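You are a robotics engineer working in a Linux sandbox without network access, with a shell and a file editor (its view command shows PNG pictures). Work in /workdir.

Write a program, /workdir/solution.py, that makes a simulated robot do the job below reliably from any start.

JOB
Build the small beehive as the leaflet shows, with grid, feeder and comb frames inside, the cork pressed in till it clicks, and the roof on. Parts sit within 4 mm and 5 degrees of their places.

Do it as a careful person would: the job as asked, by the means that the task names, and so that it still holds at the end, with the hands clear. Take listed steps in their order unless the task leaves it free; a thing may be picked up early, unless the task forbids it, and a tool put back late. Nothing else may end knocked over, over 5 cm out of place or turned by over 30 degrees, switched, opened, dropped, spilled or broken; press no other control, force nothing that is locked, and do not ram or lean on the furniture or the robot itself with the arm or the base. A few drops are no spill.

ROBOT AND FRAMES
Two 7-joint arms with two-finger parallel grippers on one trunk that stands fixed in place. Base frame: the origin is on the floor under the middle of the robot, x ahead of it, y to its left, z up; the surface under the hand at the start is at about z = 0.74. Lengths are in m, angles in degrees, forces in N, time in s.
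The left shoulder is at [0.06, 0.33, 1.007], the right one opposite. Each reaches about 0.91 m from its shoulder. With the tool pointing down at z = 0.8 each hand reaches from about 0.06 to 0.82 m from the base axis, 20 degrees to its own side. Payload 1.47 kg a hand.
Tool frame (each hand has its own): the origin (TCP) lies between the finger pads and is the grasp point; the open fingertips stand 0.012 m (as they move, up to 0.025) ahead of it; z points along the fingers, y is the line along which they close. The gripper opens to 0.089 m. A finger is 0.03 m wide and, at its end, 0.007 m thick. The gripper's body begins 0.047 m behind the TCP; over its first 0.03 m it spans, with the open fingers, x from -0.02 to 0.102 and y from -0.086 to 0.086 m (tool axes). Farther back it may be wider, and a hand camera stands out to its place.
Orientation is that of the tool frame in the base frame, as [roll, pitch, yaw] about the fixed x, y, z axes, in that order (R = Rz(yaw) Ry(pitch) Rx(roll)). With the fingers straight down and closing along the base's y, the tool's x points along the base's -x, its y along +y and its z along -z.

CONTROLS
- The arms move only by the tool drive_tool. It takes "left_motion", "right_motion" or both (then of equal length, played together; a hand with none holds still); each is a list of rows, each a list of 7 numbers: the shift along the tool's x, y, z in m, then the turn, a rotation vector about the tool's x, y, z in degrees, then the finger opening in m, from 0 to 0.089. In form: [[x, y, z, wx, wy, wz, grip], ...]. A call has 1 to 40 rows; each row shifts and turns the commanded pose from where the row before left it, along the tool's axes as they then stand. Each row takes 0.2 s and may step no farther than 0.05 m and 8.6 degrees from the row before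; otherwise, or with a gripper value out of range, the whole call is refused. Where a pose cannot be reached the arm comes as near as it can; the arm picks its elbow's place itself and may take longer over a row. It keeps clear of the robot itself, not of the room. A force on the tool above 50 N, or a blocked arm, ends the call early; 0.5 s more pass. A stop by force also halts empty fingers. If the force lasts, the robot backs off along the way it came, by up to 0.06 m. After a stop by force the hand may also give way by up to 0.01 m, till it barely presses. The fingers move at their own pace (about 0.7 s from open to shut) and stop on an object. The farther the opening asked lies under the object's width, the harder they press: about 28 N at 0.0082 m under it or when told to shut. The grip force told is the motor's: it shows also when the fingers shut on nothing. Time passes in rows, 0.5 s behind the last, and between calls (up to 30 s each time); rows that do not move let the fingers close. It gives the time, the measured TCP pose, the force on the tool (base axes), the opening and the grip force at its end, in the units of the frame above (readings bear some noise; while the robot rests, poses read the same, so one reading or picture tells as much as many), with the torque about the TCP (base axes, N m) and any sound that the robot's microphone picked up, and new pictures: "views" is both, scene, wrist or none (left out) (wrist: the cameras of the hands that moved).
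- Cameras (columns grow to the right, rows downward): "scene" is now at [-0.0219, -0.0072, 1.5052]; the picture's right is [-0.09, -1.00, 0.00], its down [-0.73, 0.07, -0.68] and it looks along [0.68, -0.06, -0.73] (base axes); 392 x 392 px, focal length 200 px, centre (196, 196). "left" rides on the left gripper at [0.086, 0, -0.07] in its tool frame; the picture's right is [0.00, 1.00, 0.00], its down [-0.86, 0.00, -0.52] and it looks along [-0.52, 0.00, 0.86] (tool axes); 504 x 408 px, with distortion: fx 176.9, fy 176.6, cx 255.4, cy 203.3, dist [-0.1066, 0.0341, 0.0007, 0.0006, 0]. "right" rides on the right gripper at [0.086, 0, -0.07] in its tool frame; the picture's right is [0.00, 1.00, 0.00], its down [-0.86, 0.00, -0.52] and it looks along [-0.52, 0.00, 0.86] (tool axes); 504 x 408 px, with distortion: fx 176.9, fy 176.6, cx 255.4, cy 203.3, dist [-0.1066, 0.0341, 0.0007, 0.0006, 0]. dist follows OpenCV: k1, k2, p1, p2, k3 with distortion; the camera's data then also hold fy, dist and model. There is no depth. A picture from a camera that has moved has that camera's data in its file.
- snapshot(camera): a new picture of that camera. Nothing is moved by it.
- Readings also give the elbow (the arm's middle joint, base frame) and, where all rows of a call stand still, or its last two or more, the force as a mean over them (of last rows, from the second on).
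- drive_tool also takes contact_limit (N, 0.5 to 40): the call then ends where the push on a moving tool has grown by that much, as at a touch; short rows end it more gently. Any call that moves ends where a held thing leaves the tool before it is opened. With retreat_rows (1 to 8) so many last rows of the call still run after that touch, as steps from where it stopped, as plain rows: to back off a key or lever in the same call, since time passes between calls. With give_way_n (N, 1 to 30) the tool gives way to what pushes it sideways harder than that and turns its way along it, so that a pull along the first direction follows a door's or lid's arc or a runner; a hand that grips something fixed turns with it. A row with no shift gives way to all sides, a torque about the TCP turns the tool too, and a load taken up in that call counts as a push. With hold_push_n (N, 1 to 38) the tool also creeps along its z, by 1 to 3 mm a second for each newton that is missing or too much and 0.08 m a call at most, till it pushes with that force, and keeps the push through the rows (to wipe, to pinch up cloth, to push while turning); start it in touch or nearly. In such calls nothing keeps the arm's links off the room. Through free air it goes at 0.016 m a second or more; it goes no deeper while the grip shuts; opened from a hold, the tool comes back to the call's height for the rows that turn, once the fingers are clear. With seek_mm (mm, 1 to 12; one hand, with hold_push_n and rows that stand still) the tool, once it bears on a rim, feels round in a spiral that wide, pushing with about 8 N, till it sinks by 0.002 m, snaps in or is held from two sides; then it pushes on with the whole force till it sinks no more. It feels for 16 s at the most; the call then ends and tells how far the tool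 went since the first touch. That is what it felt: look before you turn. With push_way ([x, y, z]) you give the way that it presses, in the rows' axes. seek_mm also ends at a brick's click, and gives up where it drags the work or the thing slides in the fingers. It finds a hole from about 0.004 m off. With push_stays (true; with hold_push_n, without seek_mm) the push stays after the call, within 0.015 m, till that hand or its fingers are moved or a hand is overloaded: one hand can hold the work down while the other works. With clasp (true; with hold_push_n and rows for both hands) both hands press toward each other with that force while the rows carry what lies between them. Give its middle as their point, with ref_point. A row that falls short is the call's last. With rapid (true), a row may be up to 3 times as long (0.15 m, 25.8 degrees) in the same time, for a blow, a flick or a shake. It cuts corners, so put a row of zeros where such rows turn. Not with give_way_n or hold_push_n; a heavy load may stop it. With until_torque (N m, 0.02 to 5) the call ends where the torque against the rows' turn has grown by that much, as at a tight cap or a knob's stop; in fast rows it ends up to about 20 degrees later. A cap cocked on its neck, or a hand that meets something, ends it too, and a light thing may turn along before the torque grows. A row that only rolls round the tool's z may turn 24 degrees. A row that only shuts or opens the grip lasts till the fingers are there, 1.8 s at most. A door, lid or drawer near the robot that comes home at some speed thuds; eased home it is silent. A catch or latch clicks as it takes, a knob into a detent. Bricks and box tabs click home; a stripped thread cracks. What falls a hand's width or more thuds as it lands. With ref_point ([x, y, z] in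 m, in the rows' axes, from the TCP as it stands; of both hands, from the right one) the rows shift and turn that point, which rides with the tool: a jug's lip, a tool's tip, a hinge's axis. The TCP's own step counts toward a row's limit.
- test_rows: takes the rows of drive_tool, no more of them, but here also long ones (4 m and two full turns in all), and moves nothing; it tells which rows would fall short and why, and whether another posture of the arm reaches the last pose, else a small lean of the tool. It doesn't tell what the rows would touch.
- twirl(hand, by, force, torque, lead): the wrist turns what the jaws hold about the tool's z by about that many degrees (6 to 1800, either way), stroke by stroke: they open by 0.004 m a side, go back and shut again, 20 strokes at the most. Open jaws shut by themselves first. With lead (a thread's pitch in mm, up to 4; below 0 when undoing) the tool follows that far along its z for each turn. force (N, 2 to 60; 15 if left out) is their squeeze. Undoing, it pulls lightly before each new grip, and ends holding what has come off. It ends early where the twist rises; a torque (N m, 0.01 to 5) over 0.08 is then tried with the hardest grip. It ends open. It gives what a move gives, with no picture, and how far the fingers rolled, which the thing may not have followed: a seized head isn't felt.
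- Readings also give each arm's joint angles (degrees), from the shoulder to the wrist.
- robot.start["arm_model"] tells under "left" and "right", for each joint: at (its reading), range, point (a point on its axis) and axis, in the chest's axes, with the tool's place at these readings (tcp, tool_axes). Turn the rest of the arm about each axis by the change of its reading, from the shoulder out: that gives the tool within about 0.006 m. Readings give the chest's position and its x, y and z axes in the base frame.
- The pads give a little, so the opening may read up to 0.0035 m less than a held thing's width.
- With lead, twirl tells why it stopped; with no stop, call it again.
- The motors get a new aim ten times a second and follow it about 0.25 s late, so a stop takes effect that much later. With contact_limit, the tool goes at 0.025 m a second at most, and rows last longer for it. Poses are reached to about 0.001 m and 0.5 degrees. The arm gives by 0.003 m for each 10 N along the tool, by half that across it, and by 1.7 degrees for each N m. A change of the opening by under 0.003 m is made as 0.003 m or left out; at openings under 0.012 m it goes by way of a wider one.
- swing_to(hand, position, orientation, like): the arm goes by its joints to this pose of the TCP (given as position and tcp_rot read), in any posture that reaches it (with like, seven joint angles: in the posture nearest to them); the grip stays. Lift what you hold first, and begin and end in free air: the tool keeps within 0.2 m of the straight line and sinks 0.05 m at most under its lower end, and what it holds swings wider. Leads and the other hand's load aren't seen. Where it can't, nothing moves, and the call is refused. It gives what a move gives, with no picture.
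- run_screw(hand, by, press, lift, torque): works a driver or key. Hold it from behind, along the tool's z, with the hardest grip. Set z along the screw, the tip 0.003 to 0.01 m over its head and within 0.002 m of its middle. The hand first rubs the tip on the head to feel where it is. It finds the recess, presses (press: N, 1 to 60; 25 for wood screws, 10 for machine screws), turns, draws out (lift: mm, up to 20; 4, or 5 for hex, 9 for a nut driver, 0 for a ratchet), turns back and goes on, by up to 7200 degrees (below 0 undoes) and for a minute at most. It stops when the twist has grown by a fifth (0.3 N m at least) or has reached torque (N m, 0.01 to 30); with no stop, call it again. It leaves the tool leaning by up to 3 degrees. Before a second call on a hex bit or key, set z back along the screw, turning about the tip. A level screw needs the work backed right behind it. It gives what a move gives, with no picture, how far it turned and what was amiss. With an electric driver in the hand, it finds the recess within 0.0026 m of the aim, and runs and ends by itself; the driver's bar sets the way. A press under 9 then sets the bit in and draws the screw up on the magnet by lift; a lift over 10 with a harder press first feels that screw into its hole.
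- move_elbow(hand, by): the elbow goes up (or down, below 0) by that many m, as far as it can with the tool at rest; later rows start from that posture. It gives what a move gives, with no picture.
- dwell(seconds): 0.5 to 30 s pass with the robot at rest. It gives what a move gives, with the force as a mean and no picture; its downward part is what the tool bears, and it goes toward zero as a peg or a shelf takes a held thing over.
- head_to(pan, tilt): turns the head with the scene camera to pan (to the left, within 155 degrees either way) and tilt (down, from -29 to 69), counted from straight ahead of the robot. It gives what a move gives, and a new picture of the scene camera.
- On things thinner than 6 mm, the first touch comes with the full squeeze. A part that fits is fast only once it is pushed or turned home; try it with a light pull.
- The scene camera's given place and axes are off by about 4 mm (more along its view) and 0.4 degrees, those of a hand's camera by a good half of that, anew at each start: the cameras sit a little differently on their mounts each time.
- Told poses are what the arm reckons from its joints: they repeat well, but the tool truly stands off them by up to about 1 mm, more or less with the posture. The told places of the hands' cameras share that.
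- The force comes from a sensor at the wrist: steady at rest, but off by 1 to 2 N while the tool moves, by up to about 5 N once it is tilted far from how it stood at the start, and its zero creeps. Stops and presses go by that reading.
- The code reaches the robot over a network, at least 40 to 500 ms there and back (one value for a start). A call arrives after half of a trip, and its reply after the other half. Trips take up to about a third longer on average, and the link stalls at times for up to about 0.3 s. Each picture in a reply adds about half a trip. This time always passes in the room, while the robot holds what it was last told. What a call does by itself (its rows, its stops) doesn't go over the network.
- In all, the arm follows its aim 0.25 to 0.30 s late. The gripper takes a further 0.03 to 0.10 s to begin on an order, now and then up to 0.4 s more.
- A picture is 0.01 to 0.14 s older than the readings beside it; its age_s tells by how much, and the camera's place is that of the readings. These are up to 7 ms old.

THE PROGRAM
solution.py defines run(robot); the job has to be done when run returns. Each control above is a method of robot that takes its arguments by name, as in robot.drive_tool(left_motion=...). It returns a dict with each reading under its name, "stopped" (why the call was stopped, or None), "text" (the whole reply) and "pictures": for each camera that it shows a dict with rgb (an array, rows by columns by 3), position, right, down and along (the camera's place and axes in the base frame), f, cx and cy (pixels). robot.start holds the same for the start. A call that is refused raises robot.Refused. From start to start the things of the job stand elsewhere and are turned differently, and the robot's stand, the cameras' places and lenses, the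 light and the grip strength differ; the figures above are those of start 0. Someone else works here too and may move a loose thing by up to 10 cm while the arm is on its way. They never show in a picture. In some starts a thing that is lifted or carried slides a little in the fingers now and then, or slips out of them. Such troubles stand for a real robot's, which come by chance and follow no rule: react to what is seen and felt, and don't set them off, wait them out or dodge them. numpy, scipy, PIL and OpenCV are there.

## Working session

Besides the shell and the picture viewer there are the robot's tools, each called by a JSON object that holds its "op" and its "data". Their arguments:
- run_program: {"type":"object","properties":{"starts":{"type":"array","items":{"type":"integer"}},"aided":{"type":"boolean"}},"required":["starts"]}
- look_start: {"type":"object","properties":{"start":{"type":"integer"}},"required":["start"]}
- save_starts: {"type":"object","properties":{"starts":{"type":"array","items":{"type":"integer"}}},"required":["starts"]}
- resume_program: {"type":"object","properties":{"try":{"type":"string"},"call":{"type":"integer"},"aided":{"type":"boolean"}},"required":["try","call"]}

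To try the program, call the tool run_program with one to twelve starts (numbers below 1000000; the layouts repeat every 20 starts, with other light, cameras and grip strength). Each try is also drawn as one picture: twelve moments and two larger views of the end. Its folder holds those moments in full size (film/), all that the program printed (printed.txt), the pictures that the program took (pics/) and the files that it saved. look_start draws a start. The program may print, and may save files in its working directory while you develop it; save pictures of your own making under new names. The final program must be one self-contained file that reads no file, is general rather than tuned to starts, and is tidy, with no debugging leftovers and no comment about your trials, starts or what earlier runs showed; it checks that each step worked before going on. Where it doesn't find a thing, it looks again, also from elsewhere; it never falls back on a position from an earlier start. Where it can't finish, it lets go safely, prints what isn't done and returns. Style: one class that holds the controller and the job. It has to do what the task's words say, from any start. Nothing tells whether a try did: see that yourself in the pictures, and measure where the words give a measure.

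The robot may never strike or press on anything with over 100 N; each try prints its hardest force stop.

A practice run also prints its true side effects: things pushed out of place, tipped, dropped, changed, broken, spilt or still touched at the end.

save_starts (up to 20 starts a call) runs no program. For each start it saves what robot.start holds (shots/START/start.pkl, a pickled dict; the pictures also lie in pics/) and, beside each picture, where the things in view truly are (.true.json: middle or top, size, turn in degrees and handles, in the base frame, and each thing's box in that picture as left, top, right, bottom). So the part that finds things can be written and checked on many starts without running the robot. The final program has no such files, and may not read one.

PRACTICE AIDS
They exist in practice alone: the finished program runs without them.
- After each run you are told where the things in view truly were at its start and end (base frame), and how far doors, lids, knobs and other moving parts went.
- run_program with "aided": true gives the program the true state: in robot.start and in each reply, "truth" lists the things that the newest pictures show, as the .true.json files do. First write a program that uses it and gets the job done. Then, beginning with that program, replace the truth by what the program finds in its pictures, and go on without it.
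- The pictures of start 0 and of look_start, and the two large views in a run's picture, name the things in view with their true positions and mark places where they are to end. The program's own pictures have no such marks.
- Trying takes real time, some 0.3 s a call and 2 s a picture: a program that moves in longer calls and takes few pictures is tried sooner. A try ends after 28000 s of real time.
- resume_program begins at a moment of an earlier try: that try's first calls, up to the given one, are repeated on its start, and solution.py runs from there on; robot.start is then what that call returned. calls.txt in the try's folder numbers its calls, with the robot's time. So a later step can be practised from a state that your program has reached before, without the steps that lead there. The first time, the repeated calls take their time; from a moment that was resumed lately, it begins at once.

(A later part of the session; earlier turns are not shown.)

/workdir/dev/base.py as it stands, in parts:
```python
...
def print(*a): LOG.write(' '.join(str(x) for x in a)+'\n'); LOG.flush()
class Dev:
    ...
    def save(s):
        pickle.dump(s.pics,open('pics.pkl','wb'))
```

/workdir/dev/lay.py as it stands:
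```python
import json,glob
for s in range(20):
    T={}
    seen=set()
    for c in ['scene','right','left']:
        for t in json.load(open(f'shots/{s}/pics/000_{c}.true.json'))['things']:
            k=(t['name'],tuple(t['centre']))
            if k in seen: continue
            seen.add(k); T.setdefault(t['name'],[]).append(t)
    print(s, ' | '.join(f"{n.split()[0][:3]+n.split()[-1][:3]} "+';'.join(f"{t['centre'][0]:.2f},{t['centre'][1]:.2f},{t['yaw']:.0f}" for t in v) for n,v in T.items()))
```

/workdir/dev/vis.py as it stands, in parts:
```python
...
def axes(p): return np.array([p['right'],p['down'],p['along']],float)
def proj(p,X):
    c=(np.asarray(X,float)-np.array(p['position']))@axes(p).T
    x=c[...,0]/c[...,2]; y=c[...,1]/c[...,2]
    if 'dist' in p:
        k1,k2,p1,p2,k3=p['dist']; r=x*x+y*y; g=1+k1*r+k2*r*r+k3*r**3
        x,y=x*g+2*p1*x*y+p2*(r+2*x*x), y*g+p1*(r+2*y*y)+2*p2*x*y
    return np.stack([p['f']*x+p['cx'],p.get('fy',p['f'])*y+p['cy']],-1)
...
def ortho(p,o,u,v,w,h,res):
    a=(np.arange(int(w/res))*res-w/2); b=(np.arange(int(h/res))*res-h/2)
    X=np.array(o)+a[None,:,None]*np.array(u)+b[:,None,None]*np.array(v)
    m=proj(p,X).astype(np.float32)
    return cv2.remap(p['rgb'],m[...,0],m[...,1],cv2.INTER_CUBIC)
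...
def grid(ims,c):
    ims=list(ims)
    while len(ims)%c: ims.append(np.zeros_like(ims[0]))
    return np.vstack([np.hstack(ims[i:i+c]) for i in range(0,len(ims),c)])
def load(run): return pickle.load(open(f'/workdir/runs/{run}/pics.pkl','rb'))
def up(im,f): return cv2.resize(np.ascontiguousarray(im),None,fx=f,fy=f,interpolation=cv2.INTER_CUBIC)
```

View /workdir/view/a.png

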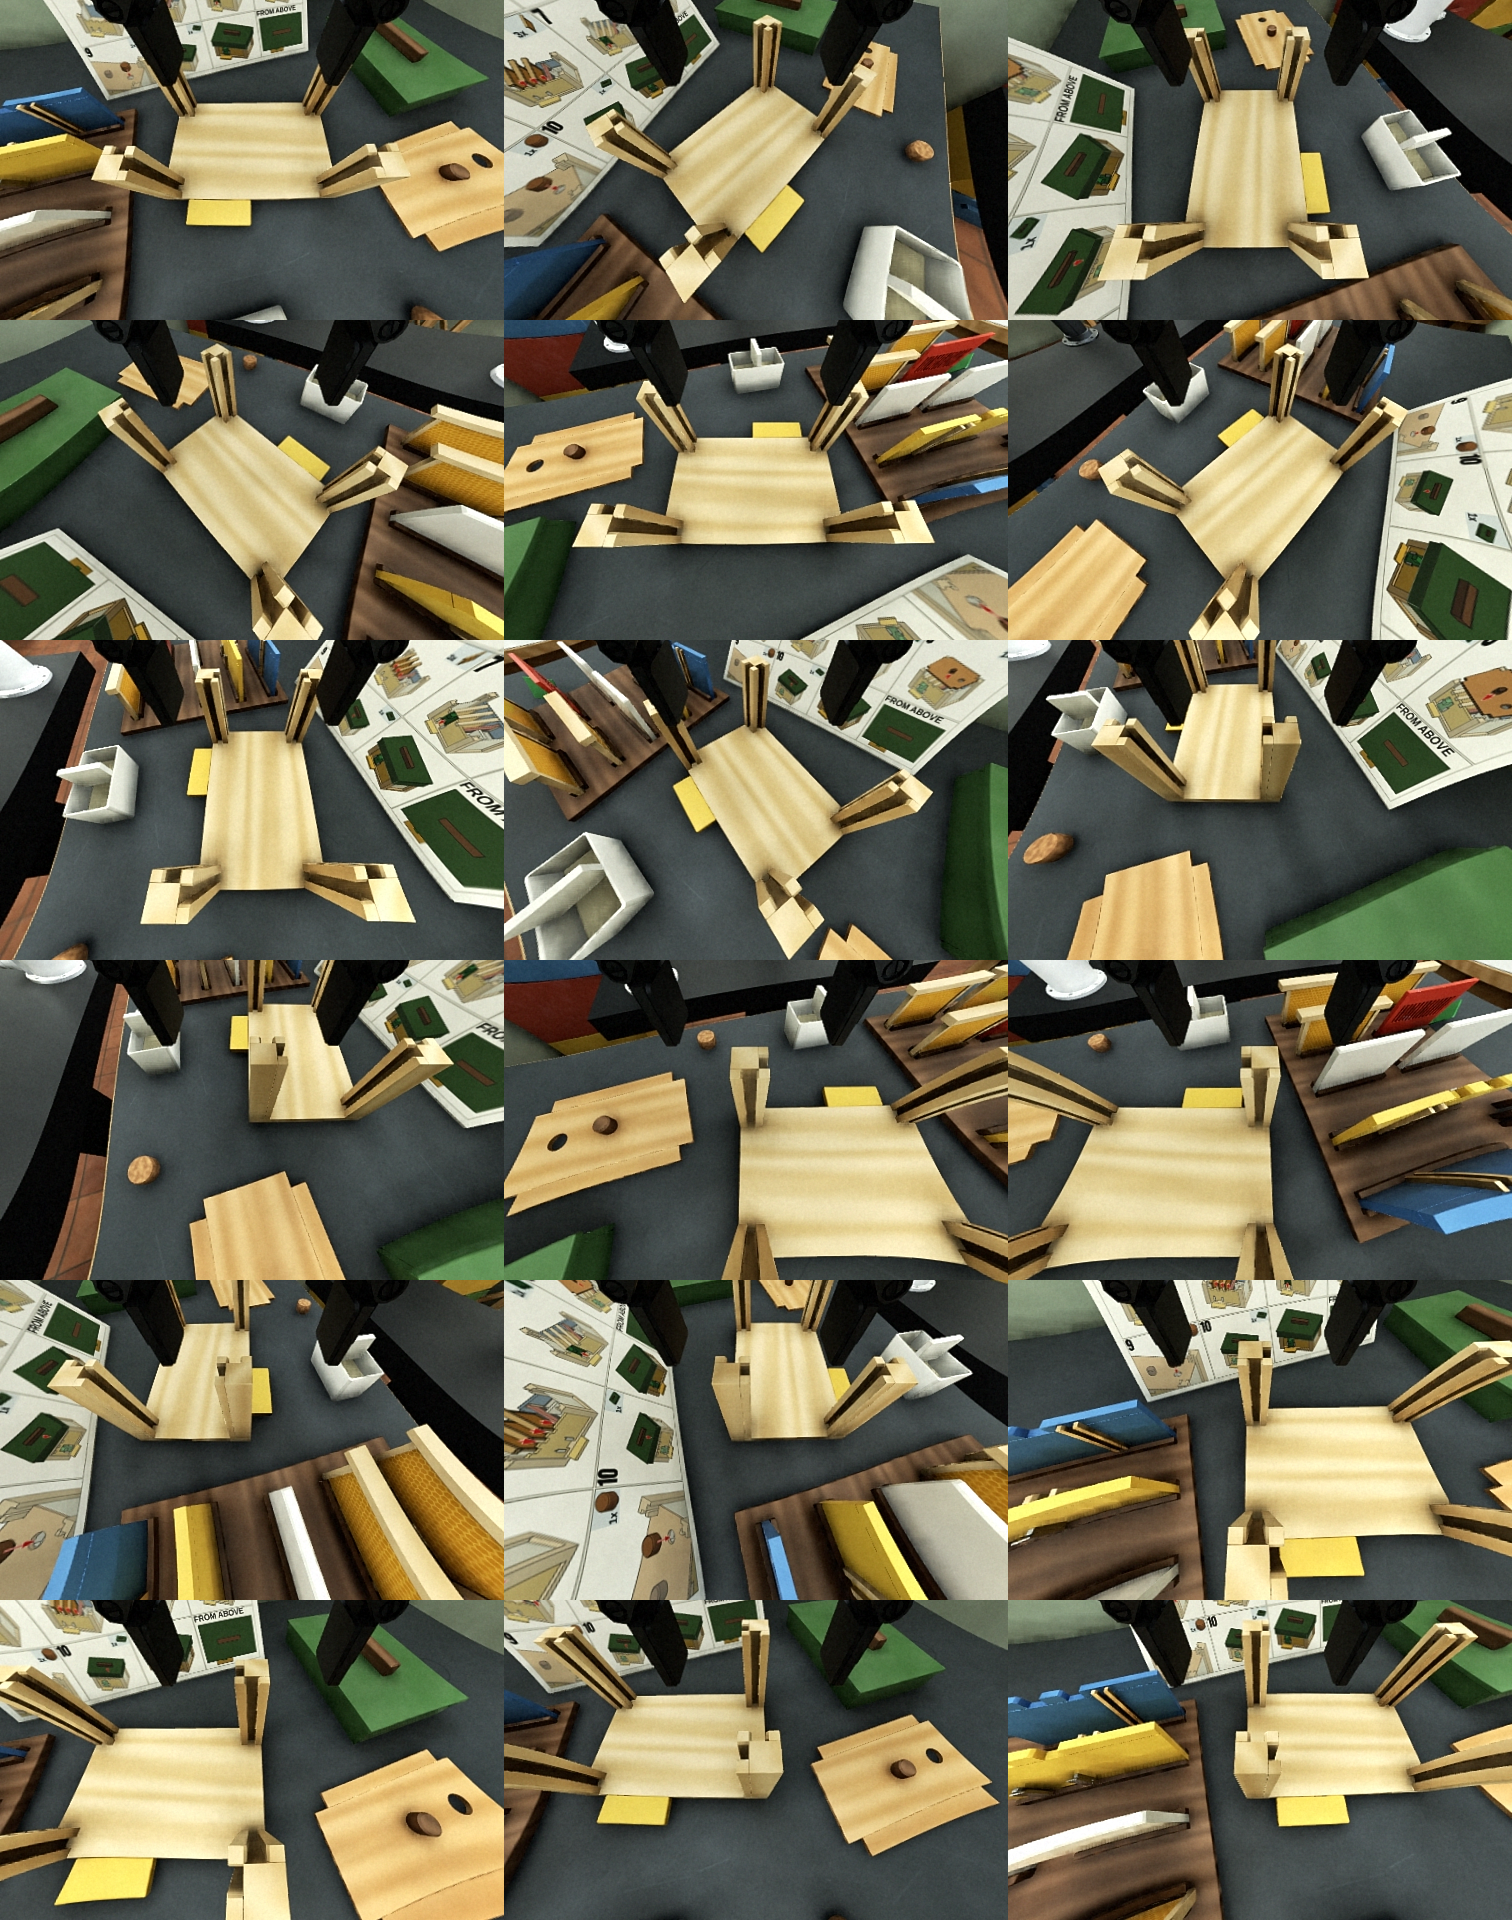

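View /workdir/view/b.png

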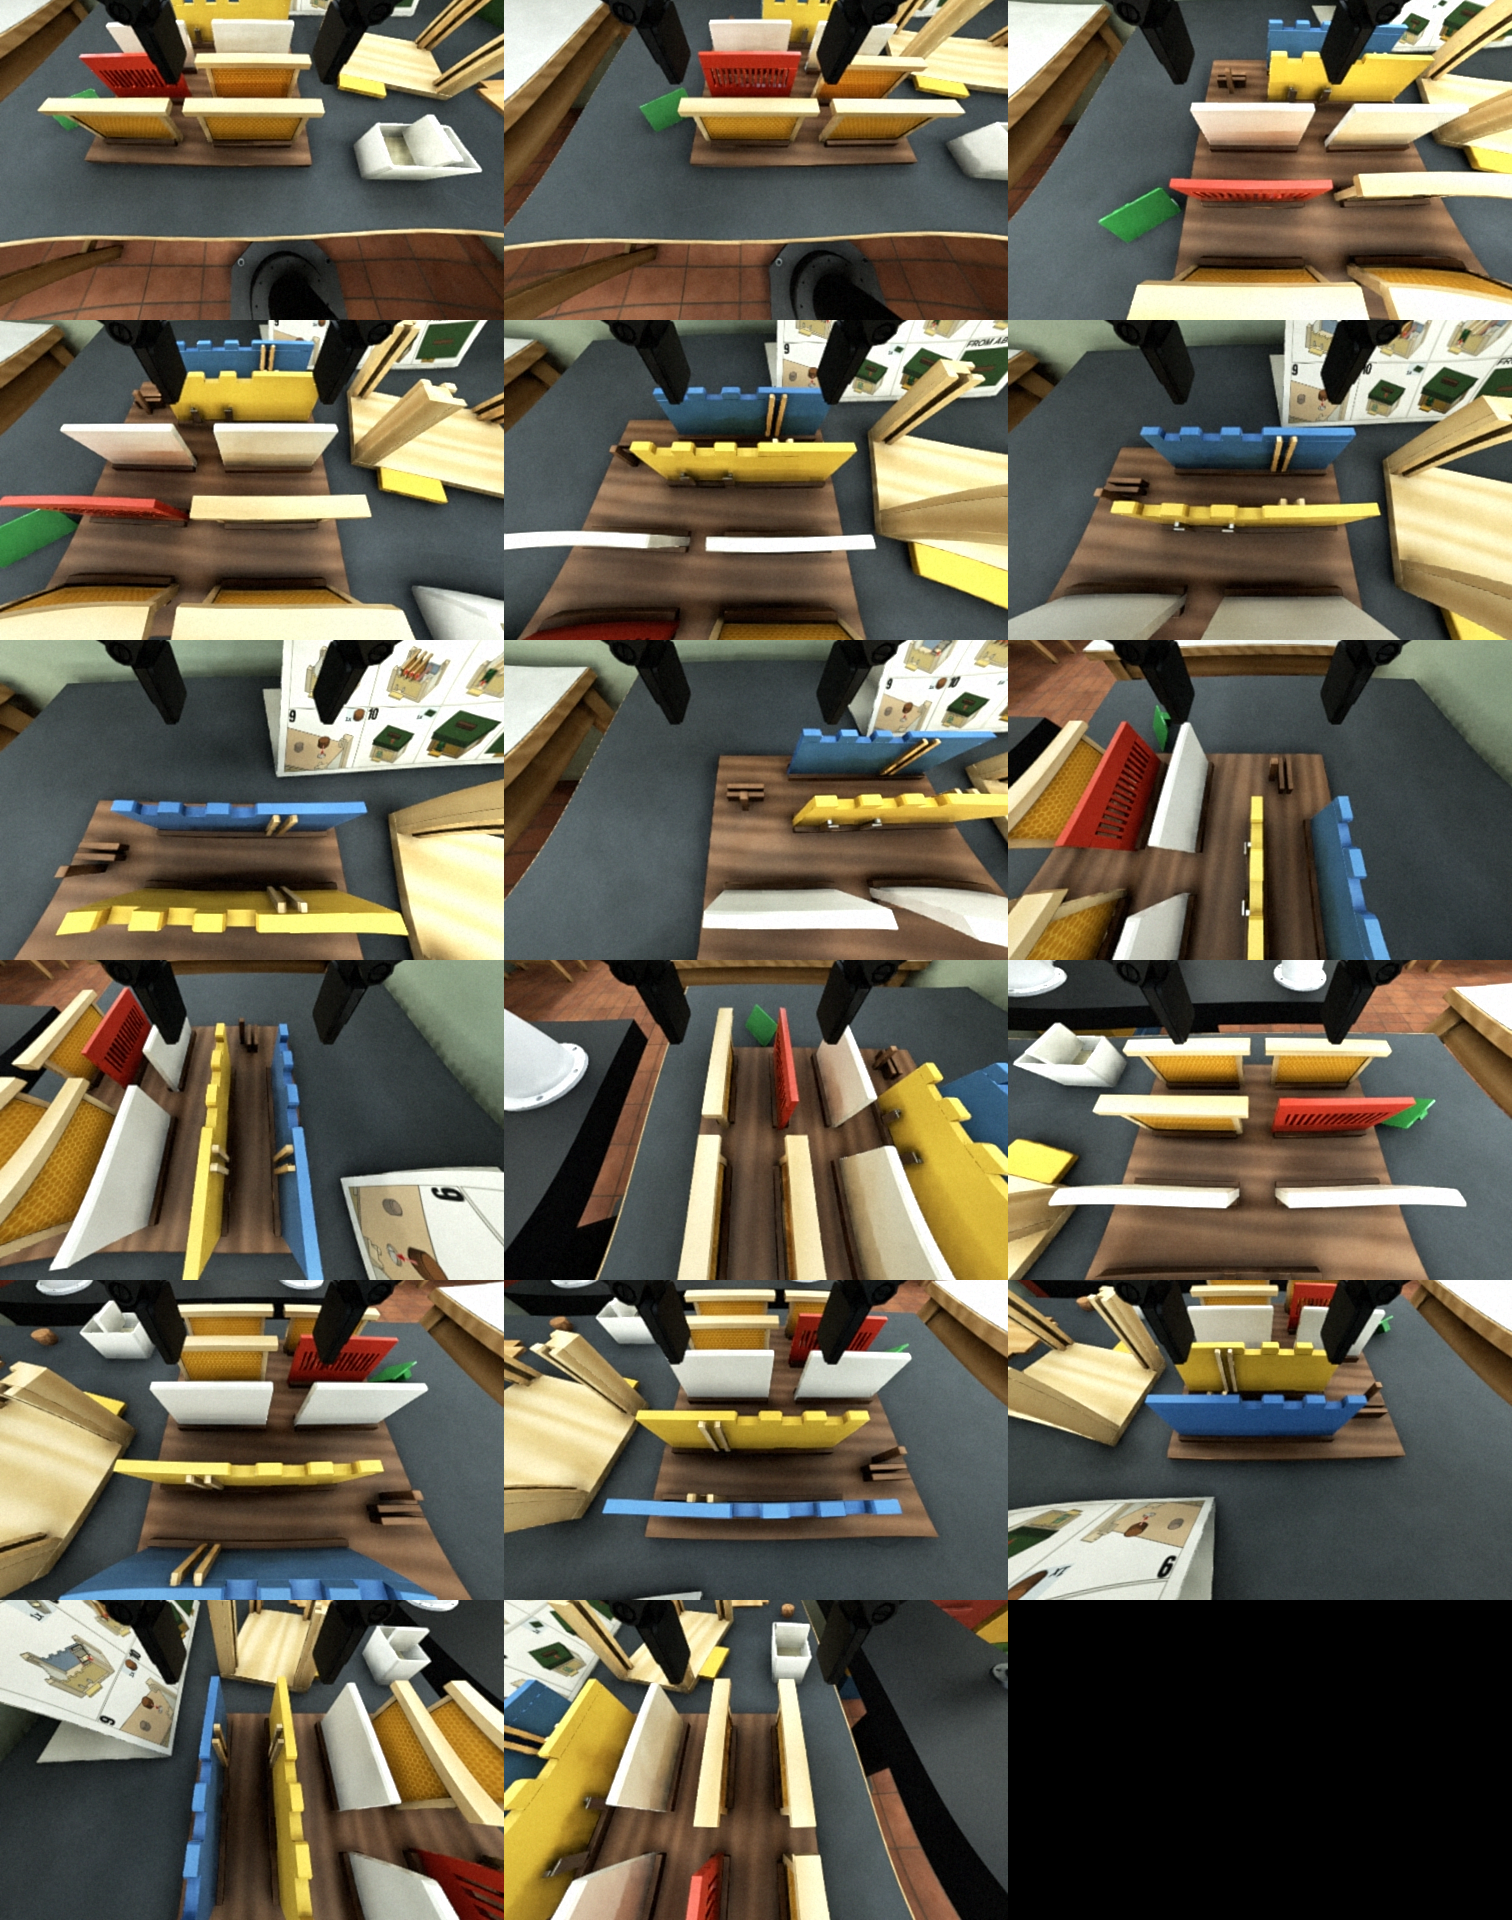

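View /workdir/view/c.png

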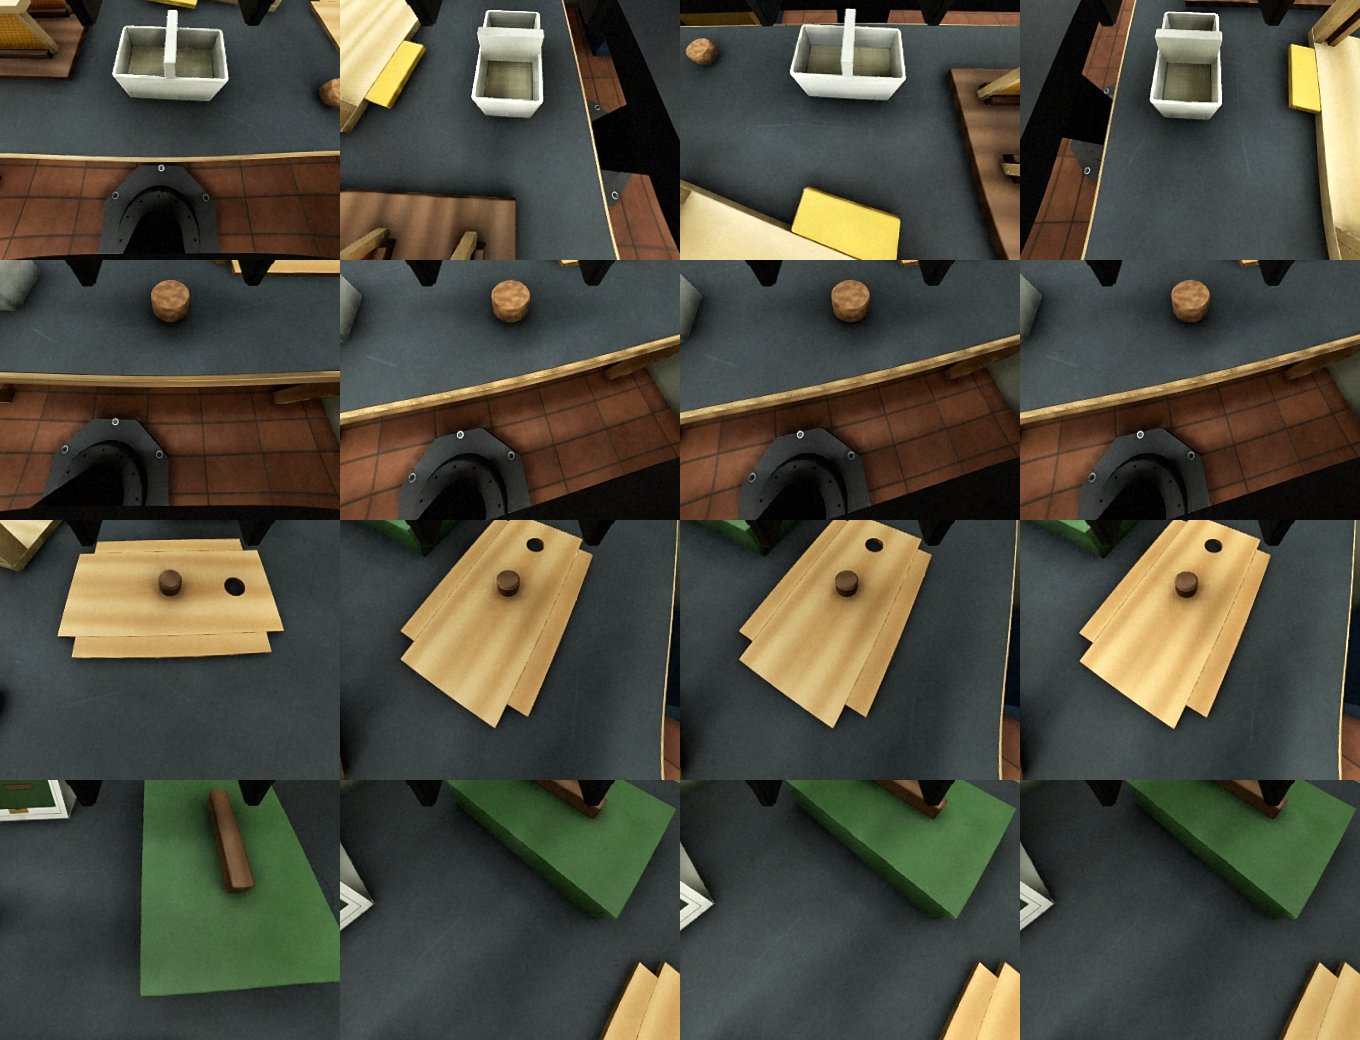

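```bash
cd /workdir
cd dev && python3 - <<'E'
from vis import *
P=load('005_start1')
H=[p for p in P if p['tag'] in('hive','post')]
a=np.radians(-106); u=np.array([np.cos(a),np.sin(a),0]); v=np.array([-np.sin(a),np.cos(a),0])
def g(im,res,step=0.01):
    im=im.copy(); h,w=im.shape[:2]
    for k in range(-30,31):
        x=int(round(w/2+k*step/res)); y=int(round(h/2+k*step/res)); c=(255,0,0) if k%5==0 else (0,255,255)
        if 0<=x<w: im[::4,x]=c
        if 0<=y<h: im[y,::4]=c
    return im
c=np.array([0.528,-0.107,0])
A=g(ortho(H[4],c+[0,0,0.875],u,-v,0.28,0.22,0.0004),0.0004)
B=g(ortho(H[0],c+[0,0,0.755],u,-v,0.28,0.22,0.0004),0.0004)
C=g(ortho(H[2],c+[0,0,0.875]-0.1*u+0.06*v,u,-v,0.07,0.055,0.0001),0.0001)
D=g(ortho(H[6],c+[0,0,0.875]+0.1*u-0.06*v,u,-v,0.07,0.055,0.0001),0.0001)
save('a',grid([x[:549,:699] for x in (A,B,C,D)],2))
E
```

```text
(no output)
```

View /workdir/view/a.png

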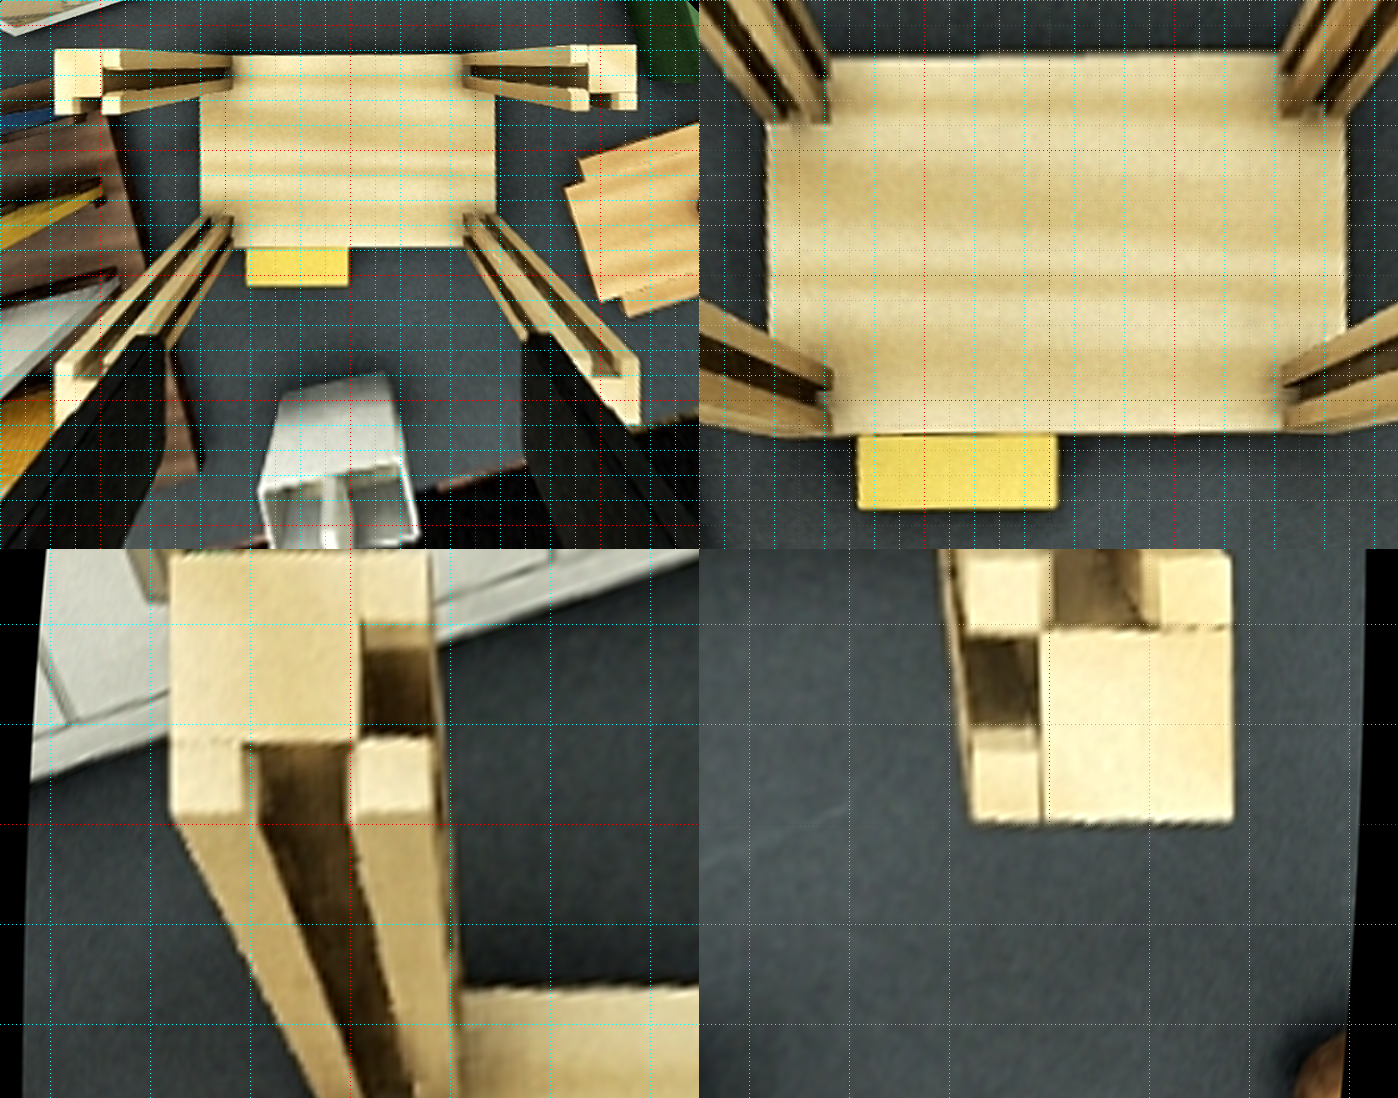

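```bash
cd /workdir/dev && cat > ba.py <<'E'
"""dev-only: fit model dimensions + poses + camera correction from many views"""
from vis import *
from scipy.spatial.transform import Rotation as Rot
from scipy.optimize import least_squares
def inside(B,P): return ((P[:,None,:]>B[None,:,:,0])&(P[:,None,:]<B[None,:,:,1])).all(2)
def samples(B,col,step=0.003):
    out=[]
    for i,b in enumerate(B):
        for a in range(3):
            j,k=(a+1)%3,(a+2)%3; L=b[a,1]-b[a,0]; n=max(1,int((L-0.002)/step))
            for sj in(0,1):
                for sk in(0,1):
                    for t in (np.arange(n)+0.5)/n:
                        f=np.zeros(3); f[a]=0.5+(t-0.5)*max(0,1-0.002/L); f[j]=sj; f[k]=sk; out.append((i,a,*f))
    S=np.array(out); i=S[:,0].astype(int); a=S[:,1].astype(int); F=S[:,2:]
    P=B[i,:,0]+F*(B[i,:,1]-B[i,:,0]); I=np.eye(3)
    n1=I[(a+1)%3]*(2*F-1); n2=I[(a+2)%3]*(2*F-1); e=0.0004
    same=np.array(col)[i][:,None]==np.array(col)[None,:]
    q1=(inside(B,P+e*(n1-n2))&same).any(1); q2=(inside(B,P+e*(n2-n1))&same).any(1); q3=inside(B,P+e*(n1+n2)).any(1)
    keep=~q1&~q2&~q3
    return i[keep],I[a][keep],F[keep],n1[keep],n2[keep]
def hidden(B,o,P):
    d=P-o; d[np.abs(d)<1e-9]=1e-9
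    t0=(B[None,:,:,0]-o)/d[:,None,:]; t1=(B[None,:,:,1]-o)/d[:,None,:]
    a=np.minimum(t0,t1).max(2); b=np.maximum(t0,t1).min(2)
    return ((a<b)&(a<1)&(b>0)).any(1)
def corr(p,c):
    A=axes(p); U,_,V=np.linalg.svd(A); A=U@V; q=dict(p); q['position']=np.array(p['position'])+A.T@(c[:3]/1000)
    q['right'],q['down'],q['along']=Rot.from_rotvec(c[3:6],degrees=True).as_matrix().T@A
    if len(c)>6: q['f']=p['f']*(1+c[6]/100); q['fy']=p['fy']*(1+c[6]/100); q['cx']=p['cx']+c[7]; q['cy']=p['cy']+c[8]
    return q
def handmask(p):
    g=cv2.GaussianBlur(p['rgb'],(0,0),1.5).max(2)
    m=np.zeros(g.shape,np.uint8); m[315:]=1
    for s in (1,-1):
        cv2.fillPoly(m,[np.array([[253+s*x,y] for x,y in((60,222),(100,222),(125,280),(220,320),(60,320))],np.int32)],1)
    return m
def pose6(v): return Rot.from_euler('xyz',v[3:6],degrees=True).as_matrix(),np.array(v[:3])/1000
def fit(pics,objs,par,fixed=(),reach=(8,5,3,2,2,2),show=None,occ=(),gamma=1.0,quiet=False):
    """objs: list of (fn(par)->(boxes mm, colours), prefix); pose of obj = par[prefix+x,y,z,a,b,c]; camera par c0..c8"""
    names=[k for k in par if k not in fixed]
    def world(par):
        W=[]
        for fn,pre in objs:
            b,col=fn(par); W.append((np.sort(np.array(b,float).reshape(-1,3,2),2)/1000,col,*pose6([par[pre+k] for k in'xyzabc'])))
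        return W
    cam=lambda par:np.array([par.get(f'c{i}',0) for i in range(9)],float)
    IM=[cv2.GaussianBlur(((p['rgb']/255.)**gamma*255).astype(np.float32),(0,0),0.6) for p in pics]; HM=[handmask(p) for p in pics]
    p00=dict(par)
    for R in reach:
        W=world(par); S=[samples(w[0],w[1]) for w in W]; M=[]
        for vi,p in enumerate(pics):
            q=corr(p,cam(par))
            for oi,((B,col,Rm,t),(i,T,F,n1,n2)) in enumerate(zip(W,S)):
                P=B[i,:,0]+F*(B[i,:,1]-B[i,:,0]); X=P@Rm.T+t; Xo=(P+0.0002*(n1+n2))@Rm.T+t
                cc=(X-q['position'])@axes(q).T
                ok=(cc[:,2]>0.03)&(np.hypot(cc[:,0],cc[:,1])<1.55*cc[:,2])
                for B2,_,R2,t2 in list(W)+list(occ): ok&=~hidden(B2,(q['position']-t2)@R2,(Xo-t2)@R2)
                uv=proj(q,X); ok&=(uv[:,0]>8)&(uv[:,0]<495)&(uv[:,1]>8)&(uv[:,1]<400)
                ok[ok]&=HM[vi][uv[ok,1].astype(int),uv[ok,0].astype(int)]==0
                if not ok.any(): continue
                tg=proj(q,X[ok]+0.001*T[ok]@Rm.T)-uv[ok]; tg/=np.linalg.norm(tg,axis=1)[:,None]+1e-9; n=tg[:,::-1]*[1,-1]
                s=np.arange(-R-1,R+1.01,0.5)
                m=(uv[ok][:,None,None]+s[None,:,None,None]*n[:,None,None]+np.array([-1,0,1])[None,None,:,None]*tg[:,None,None]).astype(np.float32)
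                pr=cv2.remap(IM[vi],m[...,0].reshape(len(n),-1),m[...,1].reshape(len(n),-1),cv2.INTER_CUBIC).reshape(len(n),len(s),3,3).mean(2)
                g=np.linalg.norm(pr[:,2:]-pr[:,:-2],axis=2); ss=s[2:-2]; gm=g[:,1:-1]
                pk=(gm>g[:,:-2])&(gm>=g[:,2:]); sc=np.where(pk,np.minimum(gm,40)*np.exp(-0.5*(ss/(0.7*R))**2),0); k=sc.argmax(1); r=np.arange(len(k))
                a,b,c=g[r,k],g[r,k+1],g[r,k+2]; off=ss[k]+0.25*(a-c)/np.minimum(a-2*b+c,-1e-6); good=(sc[r,k]>0)&(b>14)
                idx=np.nonzero(ok)[0][good]
                M.append((vi,oi,i[idx],F[idx],(uv[ok]+off[:,None]*n)[good],n[good],np.minimum(b[good]/40,1)))
        def res(x):
            pp=dict(par); pp.update(zip(names,x)); W=world(pp); c=cam(pp); Q=[corr(p,c) for p in pics]; out=[]
            for vi,oi,i,F,uv,n,w in M:
                B,_,Rm,t=W[oi]; out.append(w*((proj(Q[vi],(B[i,:,0]+F*(B[i,:,1]-B[i,:,0]))@Rm.T+t)-uv)*n).sum(1))
            return np.concatenate(out+[0.05*(x-np.array([p00[k] for k in names]))])
        r=least_squares(res,np.array([par[k] for k in names],float),loss='cauchy',f_scale=max(0.3,R/6),max_nfev=12,diff_step=None)
        par.update(zip(names,r.x))
    if not quiet: print('n',len(r.fun),'med',np.median(np.abs(r.fun)).round(3),' '.join(f'{k}={par[k]:.2f}' for k in names))
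    if show:
        ims=[]; W=world(par)
        for vi in show[1]:
            q=corr(pics[vi],cam(par)); f=show[2]; im=up(pics[vi]['rgb'],f); pts=[]
            for v2,oi,i,F,uv,n,w in M:
                if v2!=vi: continue
                B,_,Rm,t=W[oi]; u=proj(q,(B[i,:,0]+F*(B[i,:,1]-B[i,:,0]))@Rm.T+t); pts+=list(u)
                for a in u: cv2.circle(im,tuple(np.round((a+0.5)*f-0.5).astype(int)),1,(255,0,255),-1)
            c=(np.mean(pts,0)*f).astype(int); w,h=show[3]; x=np.clip(c[0]-w//2,0,im.shape[1]-w); y=np.clip(c[1]-h//2,0,im.shape[0]-h)
            ims.append(im[y:y+h,x:x+w][::-1,::-1])
        save(show[0],grid(ims,show[4]))
    return par
def P6(pre,*v): return dict(zip([pre+k for k in'xyzabc'],v))
CAM0={f'c{i}':0. for i in range(9)}
E
cat > m1.py <<'E'
from ba import *
P=load('005_start1')
def hive(p):
    X,Y,H,F=p['X'],p['Y'],p['H'],p['F']
    b=[[-X,X,-Y,Y,0,F]]
    for sx in(1,-1):
        for sy in(1,-1):
            for x0,x1,y0,y1 in ((p['cx'],X,p['cy'],Y),(p['ix'],p['cx'],p['gy'],Y),(p['ix'],p['jx'],p['iy'],p['jy']),(p['gx'],X,p['iy'],p['cy'])):
                b.append([sx*x0,sx*x1,sy*y0,sy*y1,F,H])
    b.append([p['l0'],p['l1'],-p['ly'],-Y,0,p['lz']])
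    return b,[0]*17+[1]
par=dict(X=115,Y=75,H=135,F=15,cx=96,cy=56,ix=89,iy=49,jx=96.3,jy=56.3,gx=105.7,gy=65.7,l0=-77,l1=3,ly=105,lz=13,**CAM0,**P6('h',528+14.4,-107-4.1,740,0,0,-106))
H=[p for p in P if p['tag'] in('hive','post')]
geo=list(par)[:16]
fit(H,[(hive,'h')],par,fixed=geo+['ha','hb','c6','c7','c8'],reach=(8,5,3))
fit(H,[(hive,'h')],par,fixed=['ha','hb','c6','c7','c8','hz'],reach=(2,2))
fit(H,[(hive,'h')],par,fixed=['hz'],reach=(2,2),show=('a',[2,5],3,(800,800),2))
E
time python3 m1.py
```

```text
n 18246 med 0.346 c0=1.05 c1=-0.19 c2=6.19 c3=0.17 c4=0.21 c5=0.34 hx=541.45 hy=-111.04 hz=736.16 hc=-105.81
n 18355 med 0.186 X=114.95 Y=74.89 H=130.64 F=10.32 cx=96.05 cy=55.98 ix=89.09 iy=49.01 jx=97.46 jy=57.35 gx=106.51 gy=66.40 l0=-79.39 l1=-0.18 ly=104.70 lz=9.77 c0=1.11 c1=-2.71 c2=9.95 c3=0.14 c4=0.20 c5=0.35 hx=541.46 hy=-111.05 hc=-105.81
n 18378 med 0.161 X=114.95 Y=74.91 H=130.21 F=9.94 cx=96.03 cy=55.98 ix=89.07 iy=49.02 jx=97.44 jy=57.37 gx=106.50 gy=66.41 l0=-79.61 l1=-0.37 ly=104.77 lz=9.58 c0=1.03 c1=-3.07 c2=10.44 c3=0.22 c4=0.08 c5=0.30 c6=-0.02 c7=-0.48 c8=-0.40 hx=541.43 hy=-111.31 ha=0.03 hb=-0.21 hc=-105.79
real	0m6.846s
user	0m10.942s
sys	0m0.283s
```

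View /workdir/view/a.png

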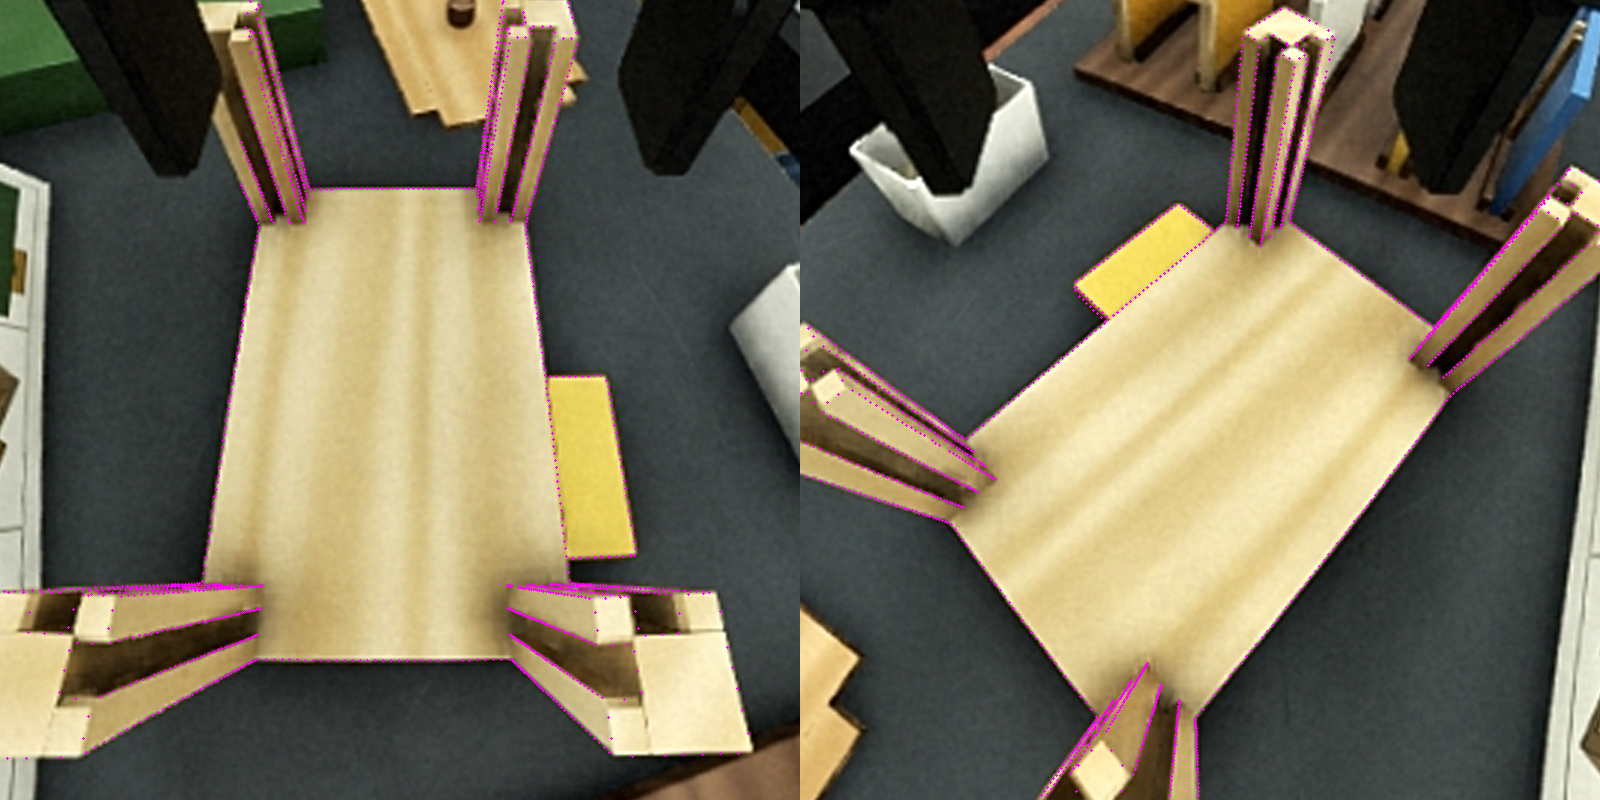

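```bash
cd /workdir/dev && cat > m2.py <<'E'
from ba import *
P=load('005_start1')
H=[p for p in P if p['tag']=='rack']
def white(p): return [[-p['wl'],p['wl'],-p['wt'],p['wt'],0,90]],[0]
def board(p): return [[-p['bx'],p['bx'],-p['by'],p['by'],0,15]],[0]
def longw(p):
    L=p['L']; b=[[-L,L,-4,4,0,p['nz']]]
    e=[-L]+[p[f'n{i}']+s*p['nw'] for i in range(3) for s in(-1,1)]+[L]
    for i in range(4): b.append([e[2*i],e[2*i+1],-4,4,p['nz'],p['LH']])
    return b
def rails(p,s): return [[p['r']+k*p['r0'],p['r']+k*p['r1'],s*4,s*p['ry'],p['rz0'],p['rz1']] for k in(1,-1)]
def yellow(p): return longw(p)+rails(p,1),[0]*5+[1]*2
def blue(p): return longw(p)+rails(p,-1),[0]*5+[1]*2
def gridp(p): return [[-p['gl'],p['gl'],-p['gt'],p['gt'],0,p['gh']]],[0]
def frame(p): return [[-p['fl'],p['fl'],-p['ft'],p['ft'],p['fz'],p['fh']],[-p['fl2'],p['fl2'],-p['ft2'],p['ft2'],0,p['fz']]],[0,0]
a=np.radians(-91.4)
def w(x,y,z=755): return (500+x*np.cos(a)-y*np.sin(a),215+x*np.sin(a)+y*np.cos(a),z,0,0,-91.4)
geo=dict(wl=55,wt=4,bx=150,by=165,L=94.5,nz=80,LH=90,n0=-70,n1=-36,n2=-2,nw=9,r=29,r0=4,r1=8,ry=9,rz0=12,rz1=88,gl=57,gt=3,gh=89,fl=66,ft=8,fz=74,fh=82,fl2=53,ft2=6)
par=dict(**geo,**CAM0,**P6('B',*w(0,0,740)),**P6('W',*w(74,0)),**P6('V',*w(-74,0)),**P6('Y',*w(40,70)),**P6('U',*w(40,134.5)),**P6('G',*w(-74,-66)),**P6('F',*w(74,-66)),**P6('E',*w(74,-132)),**P6('D',*w(-74,-132)))
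O=[(board,'B'),(white,'W'),(white,'V'),(yellow,'Y'),(blue,'U'),(gridp,'G'),(frame,'F'),(frame,'E'),(frame,'D')]
fx=[o[1]+k for o in O for k in 'zab']+['c6','c7','c8']
if __name__=='__main__':
    fit(H,O,par,fixed=list(geo)+fx,reach=(8,5,3))
    fit(H,O,par,fixed=fx,reach=(4,3,2,2))
    pickle.dump(par,open('m2.pkl','wb'))
E
python3 m2.py | tail -1; cat > m2v.py <<'E'
from m2 import *
par=pickle.load(open('m2.pkl','rb')); c=np.array([par[f'c{i}'] for i in range(9)])
def g(im,res,step=0.01):
    im=im.copy(); h,w=im.shape[:2]
    for k in range(-30,31):
        x=int(round(w/2+k*step/res)); y=int(round(h/2+k*step/res)); c=(255,0,0) if k%5==0 else (0,255,255)
        if 0<=x<w: im[::5,x]=c
        if 0<=y<h: im[y,::5]=c
    return im
def o(vi,pre,org,u,v,res=0.0003):
    R,t=pose6([par[pre+k] for k in'xyzabc'])
    return g(ortho(corr(H[vi],c),t+R@np.array(org)/1000,R@u,R@v,700.5*res,400.5*res,res),res)
if __name__=='__main__':
  save('a',grid([o(3,'Y',(0,-4,50),[1,0,0],[0,0,-1]),o(14,'Y',(0,9,50),[1,0,0],[0,0,-1]),o(3,'Y',(-40,-11,30),[1,0,0],[0,0,-1],0.00015),o(8,'Y',(-40,0,30),[1,0,0],[0,-1,0],0.00012),o(7,'B',(-120,100,25),[1,0,0],[0,-1,0],0.0002),o(0,'E',(0,-6,50),[1,0,0],[0,0,-1])],2))
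E
python3 m2v.py
```

```text
n 16988 med 0.22 wl=54.90 wt=4.13 bx=150.00 by=164.87 L=94.64 nz=81.19 LH=91.46 n0=-67.84 n1=-32.16 n2=3.38 nw=9.19 r=31.42 r0=5.96 r1=5.96 ry=8.89 rz0=16.57 rz1=88.10 gl=57.16 gt=2.97 gh=90.43 fl=66.15 ft=8.17 fz=75.40 fh=83.57 fl2=56.54 ft2=4.07 c0=1.10 c1=-0.56 c2=-4.22 c3=-0.36 c4=0.04 c5=0.09 Bx=500.68 By=215.51 Bc=-91.29 Wx=499.17 Wy=141.78 Wc=-91.31 Vx=502.69 Vy=289.55 Vc=-91.32 Yx=569.94 Yy=173.89 Yc=-91.37 Ux=634.91 Uy=172.43 Uc=-91.36 Gx=436.52 Gy=291.14 Gc=-91.34 Fx=433.05 Fy=143.24 Fc=-91.40 Ex=366.88 Ey=144.71 Ec=-91.40 Dx=370.36 Dy=292.74 Dc=-91.26
```

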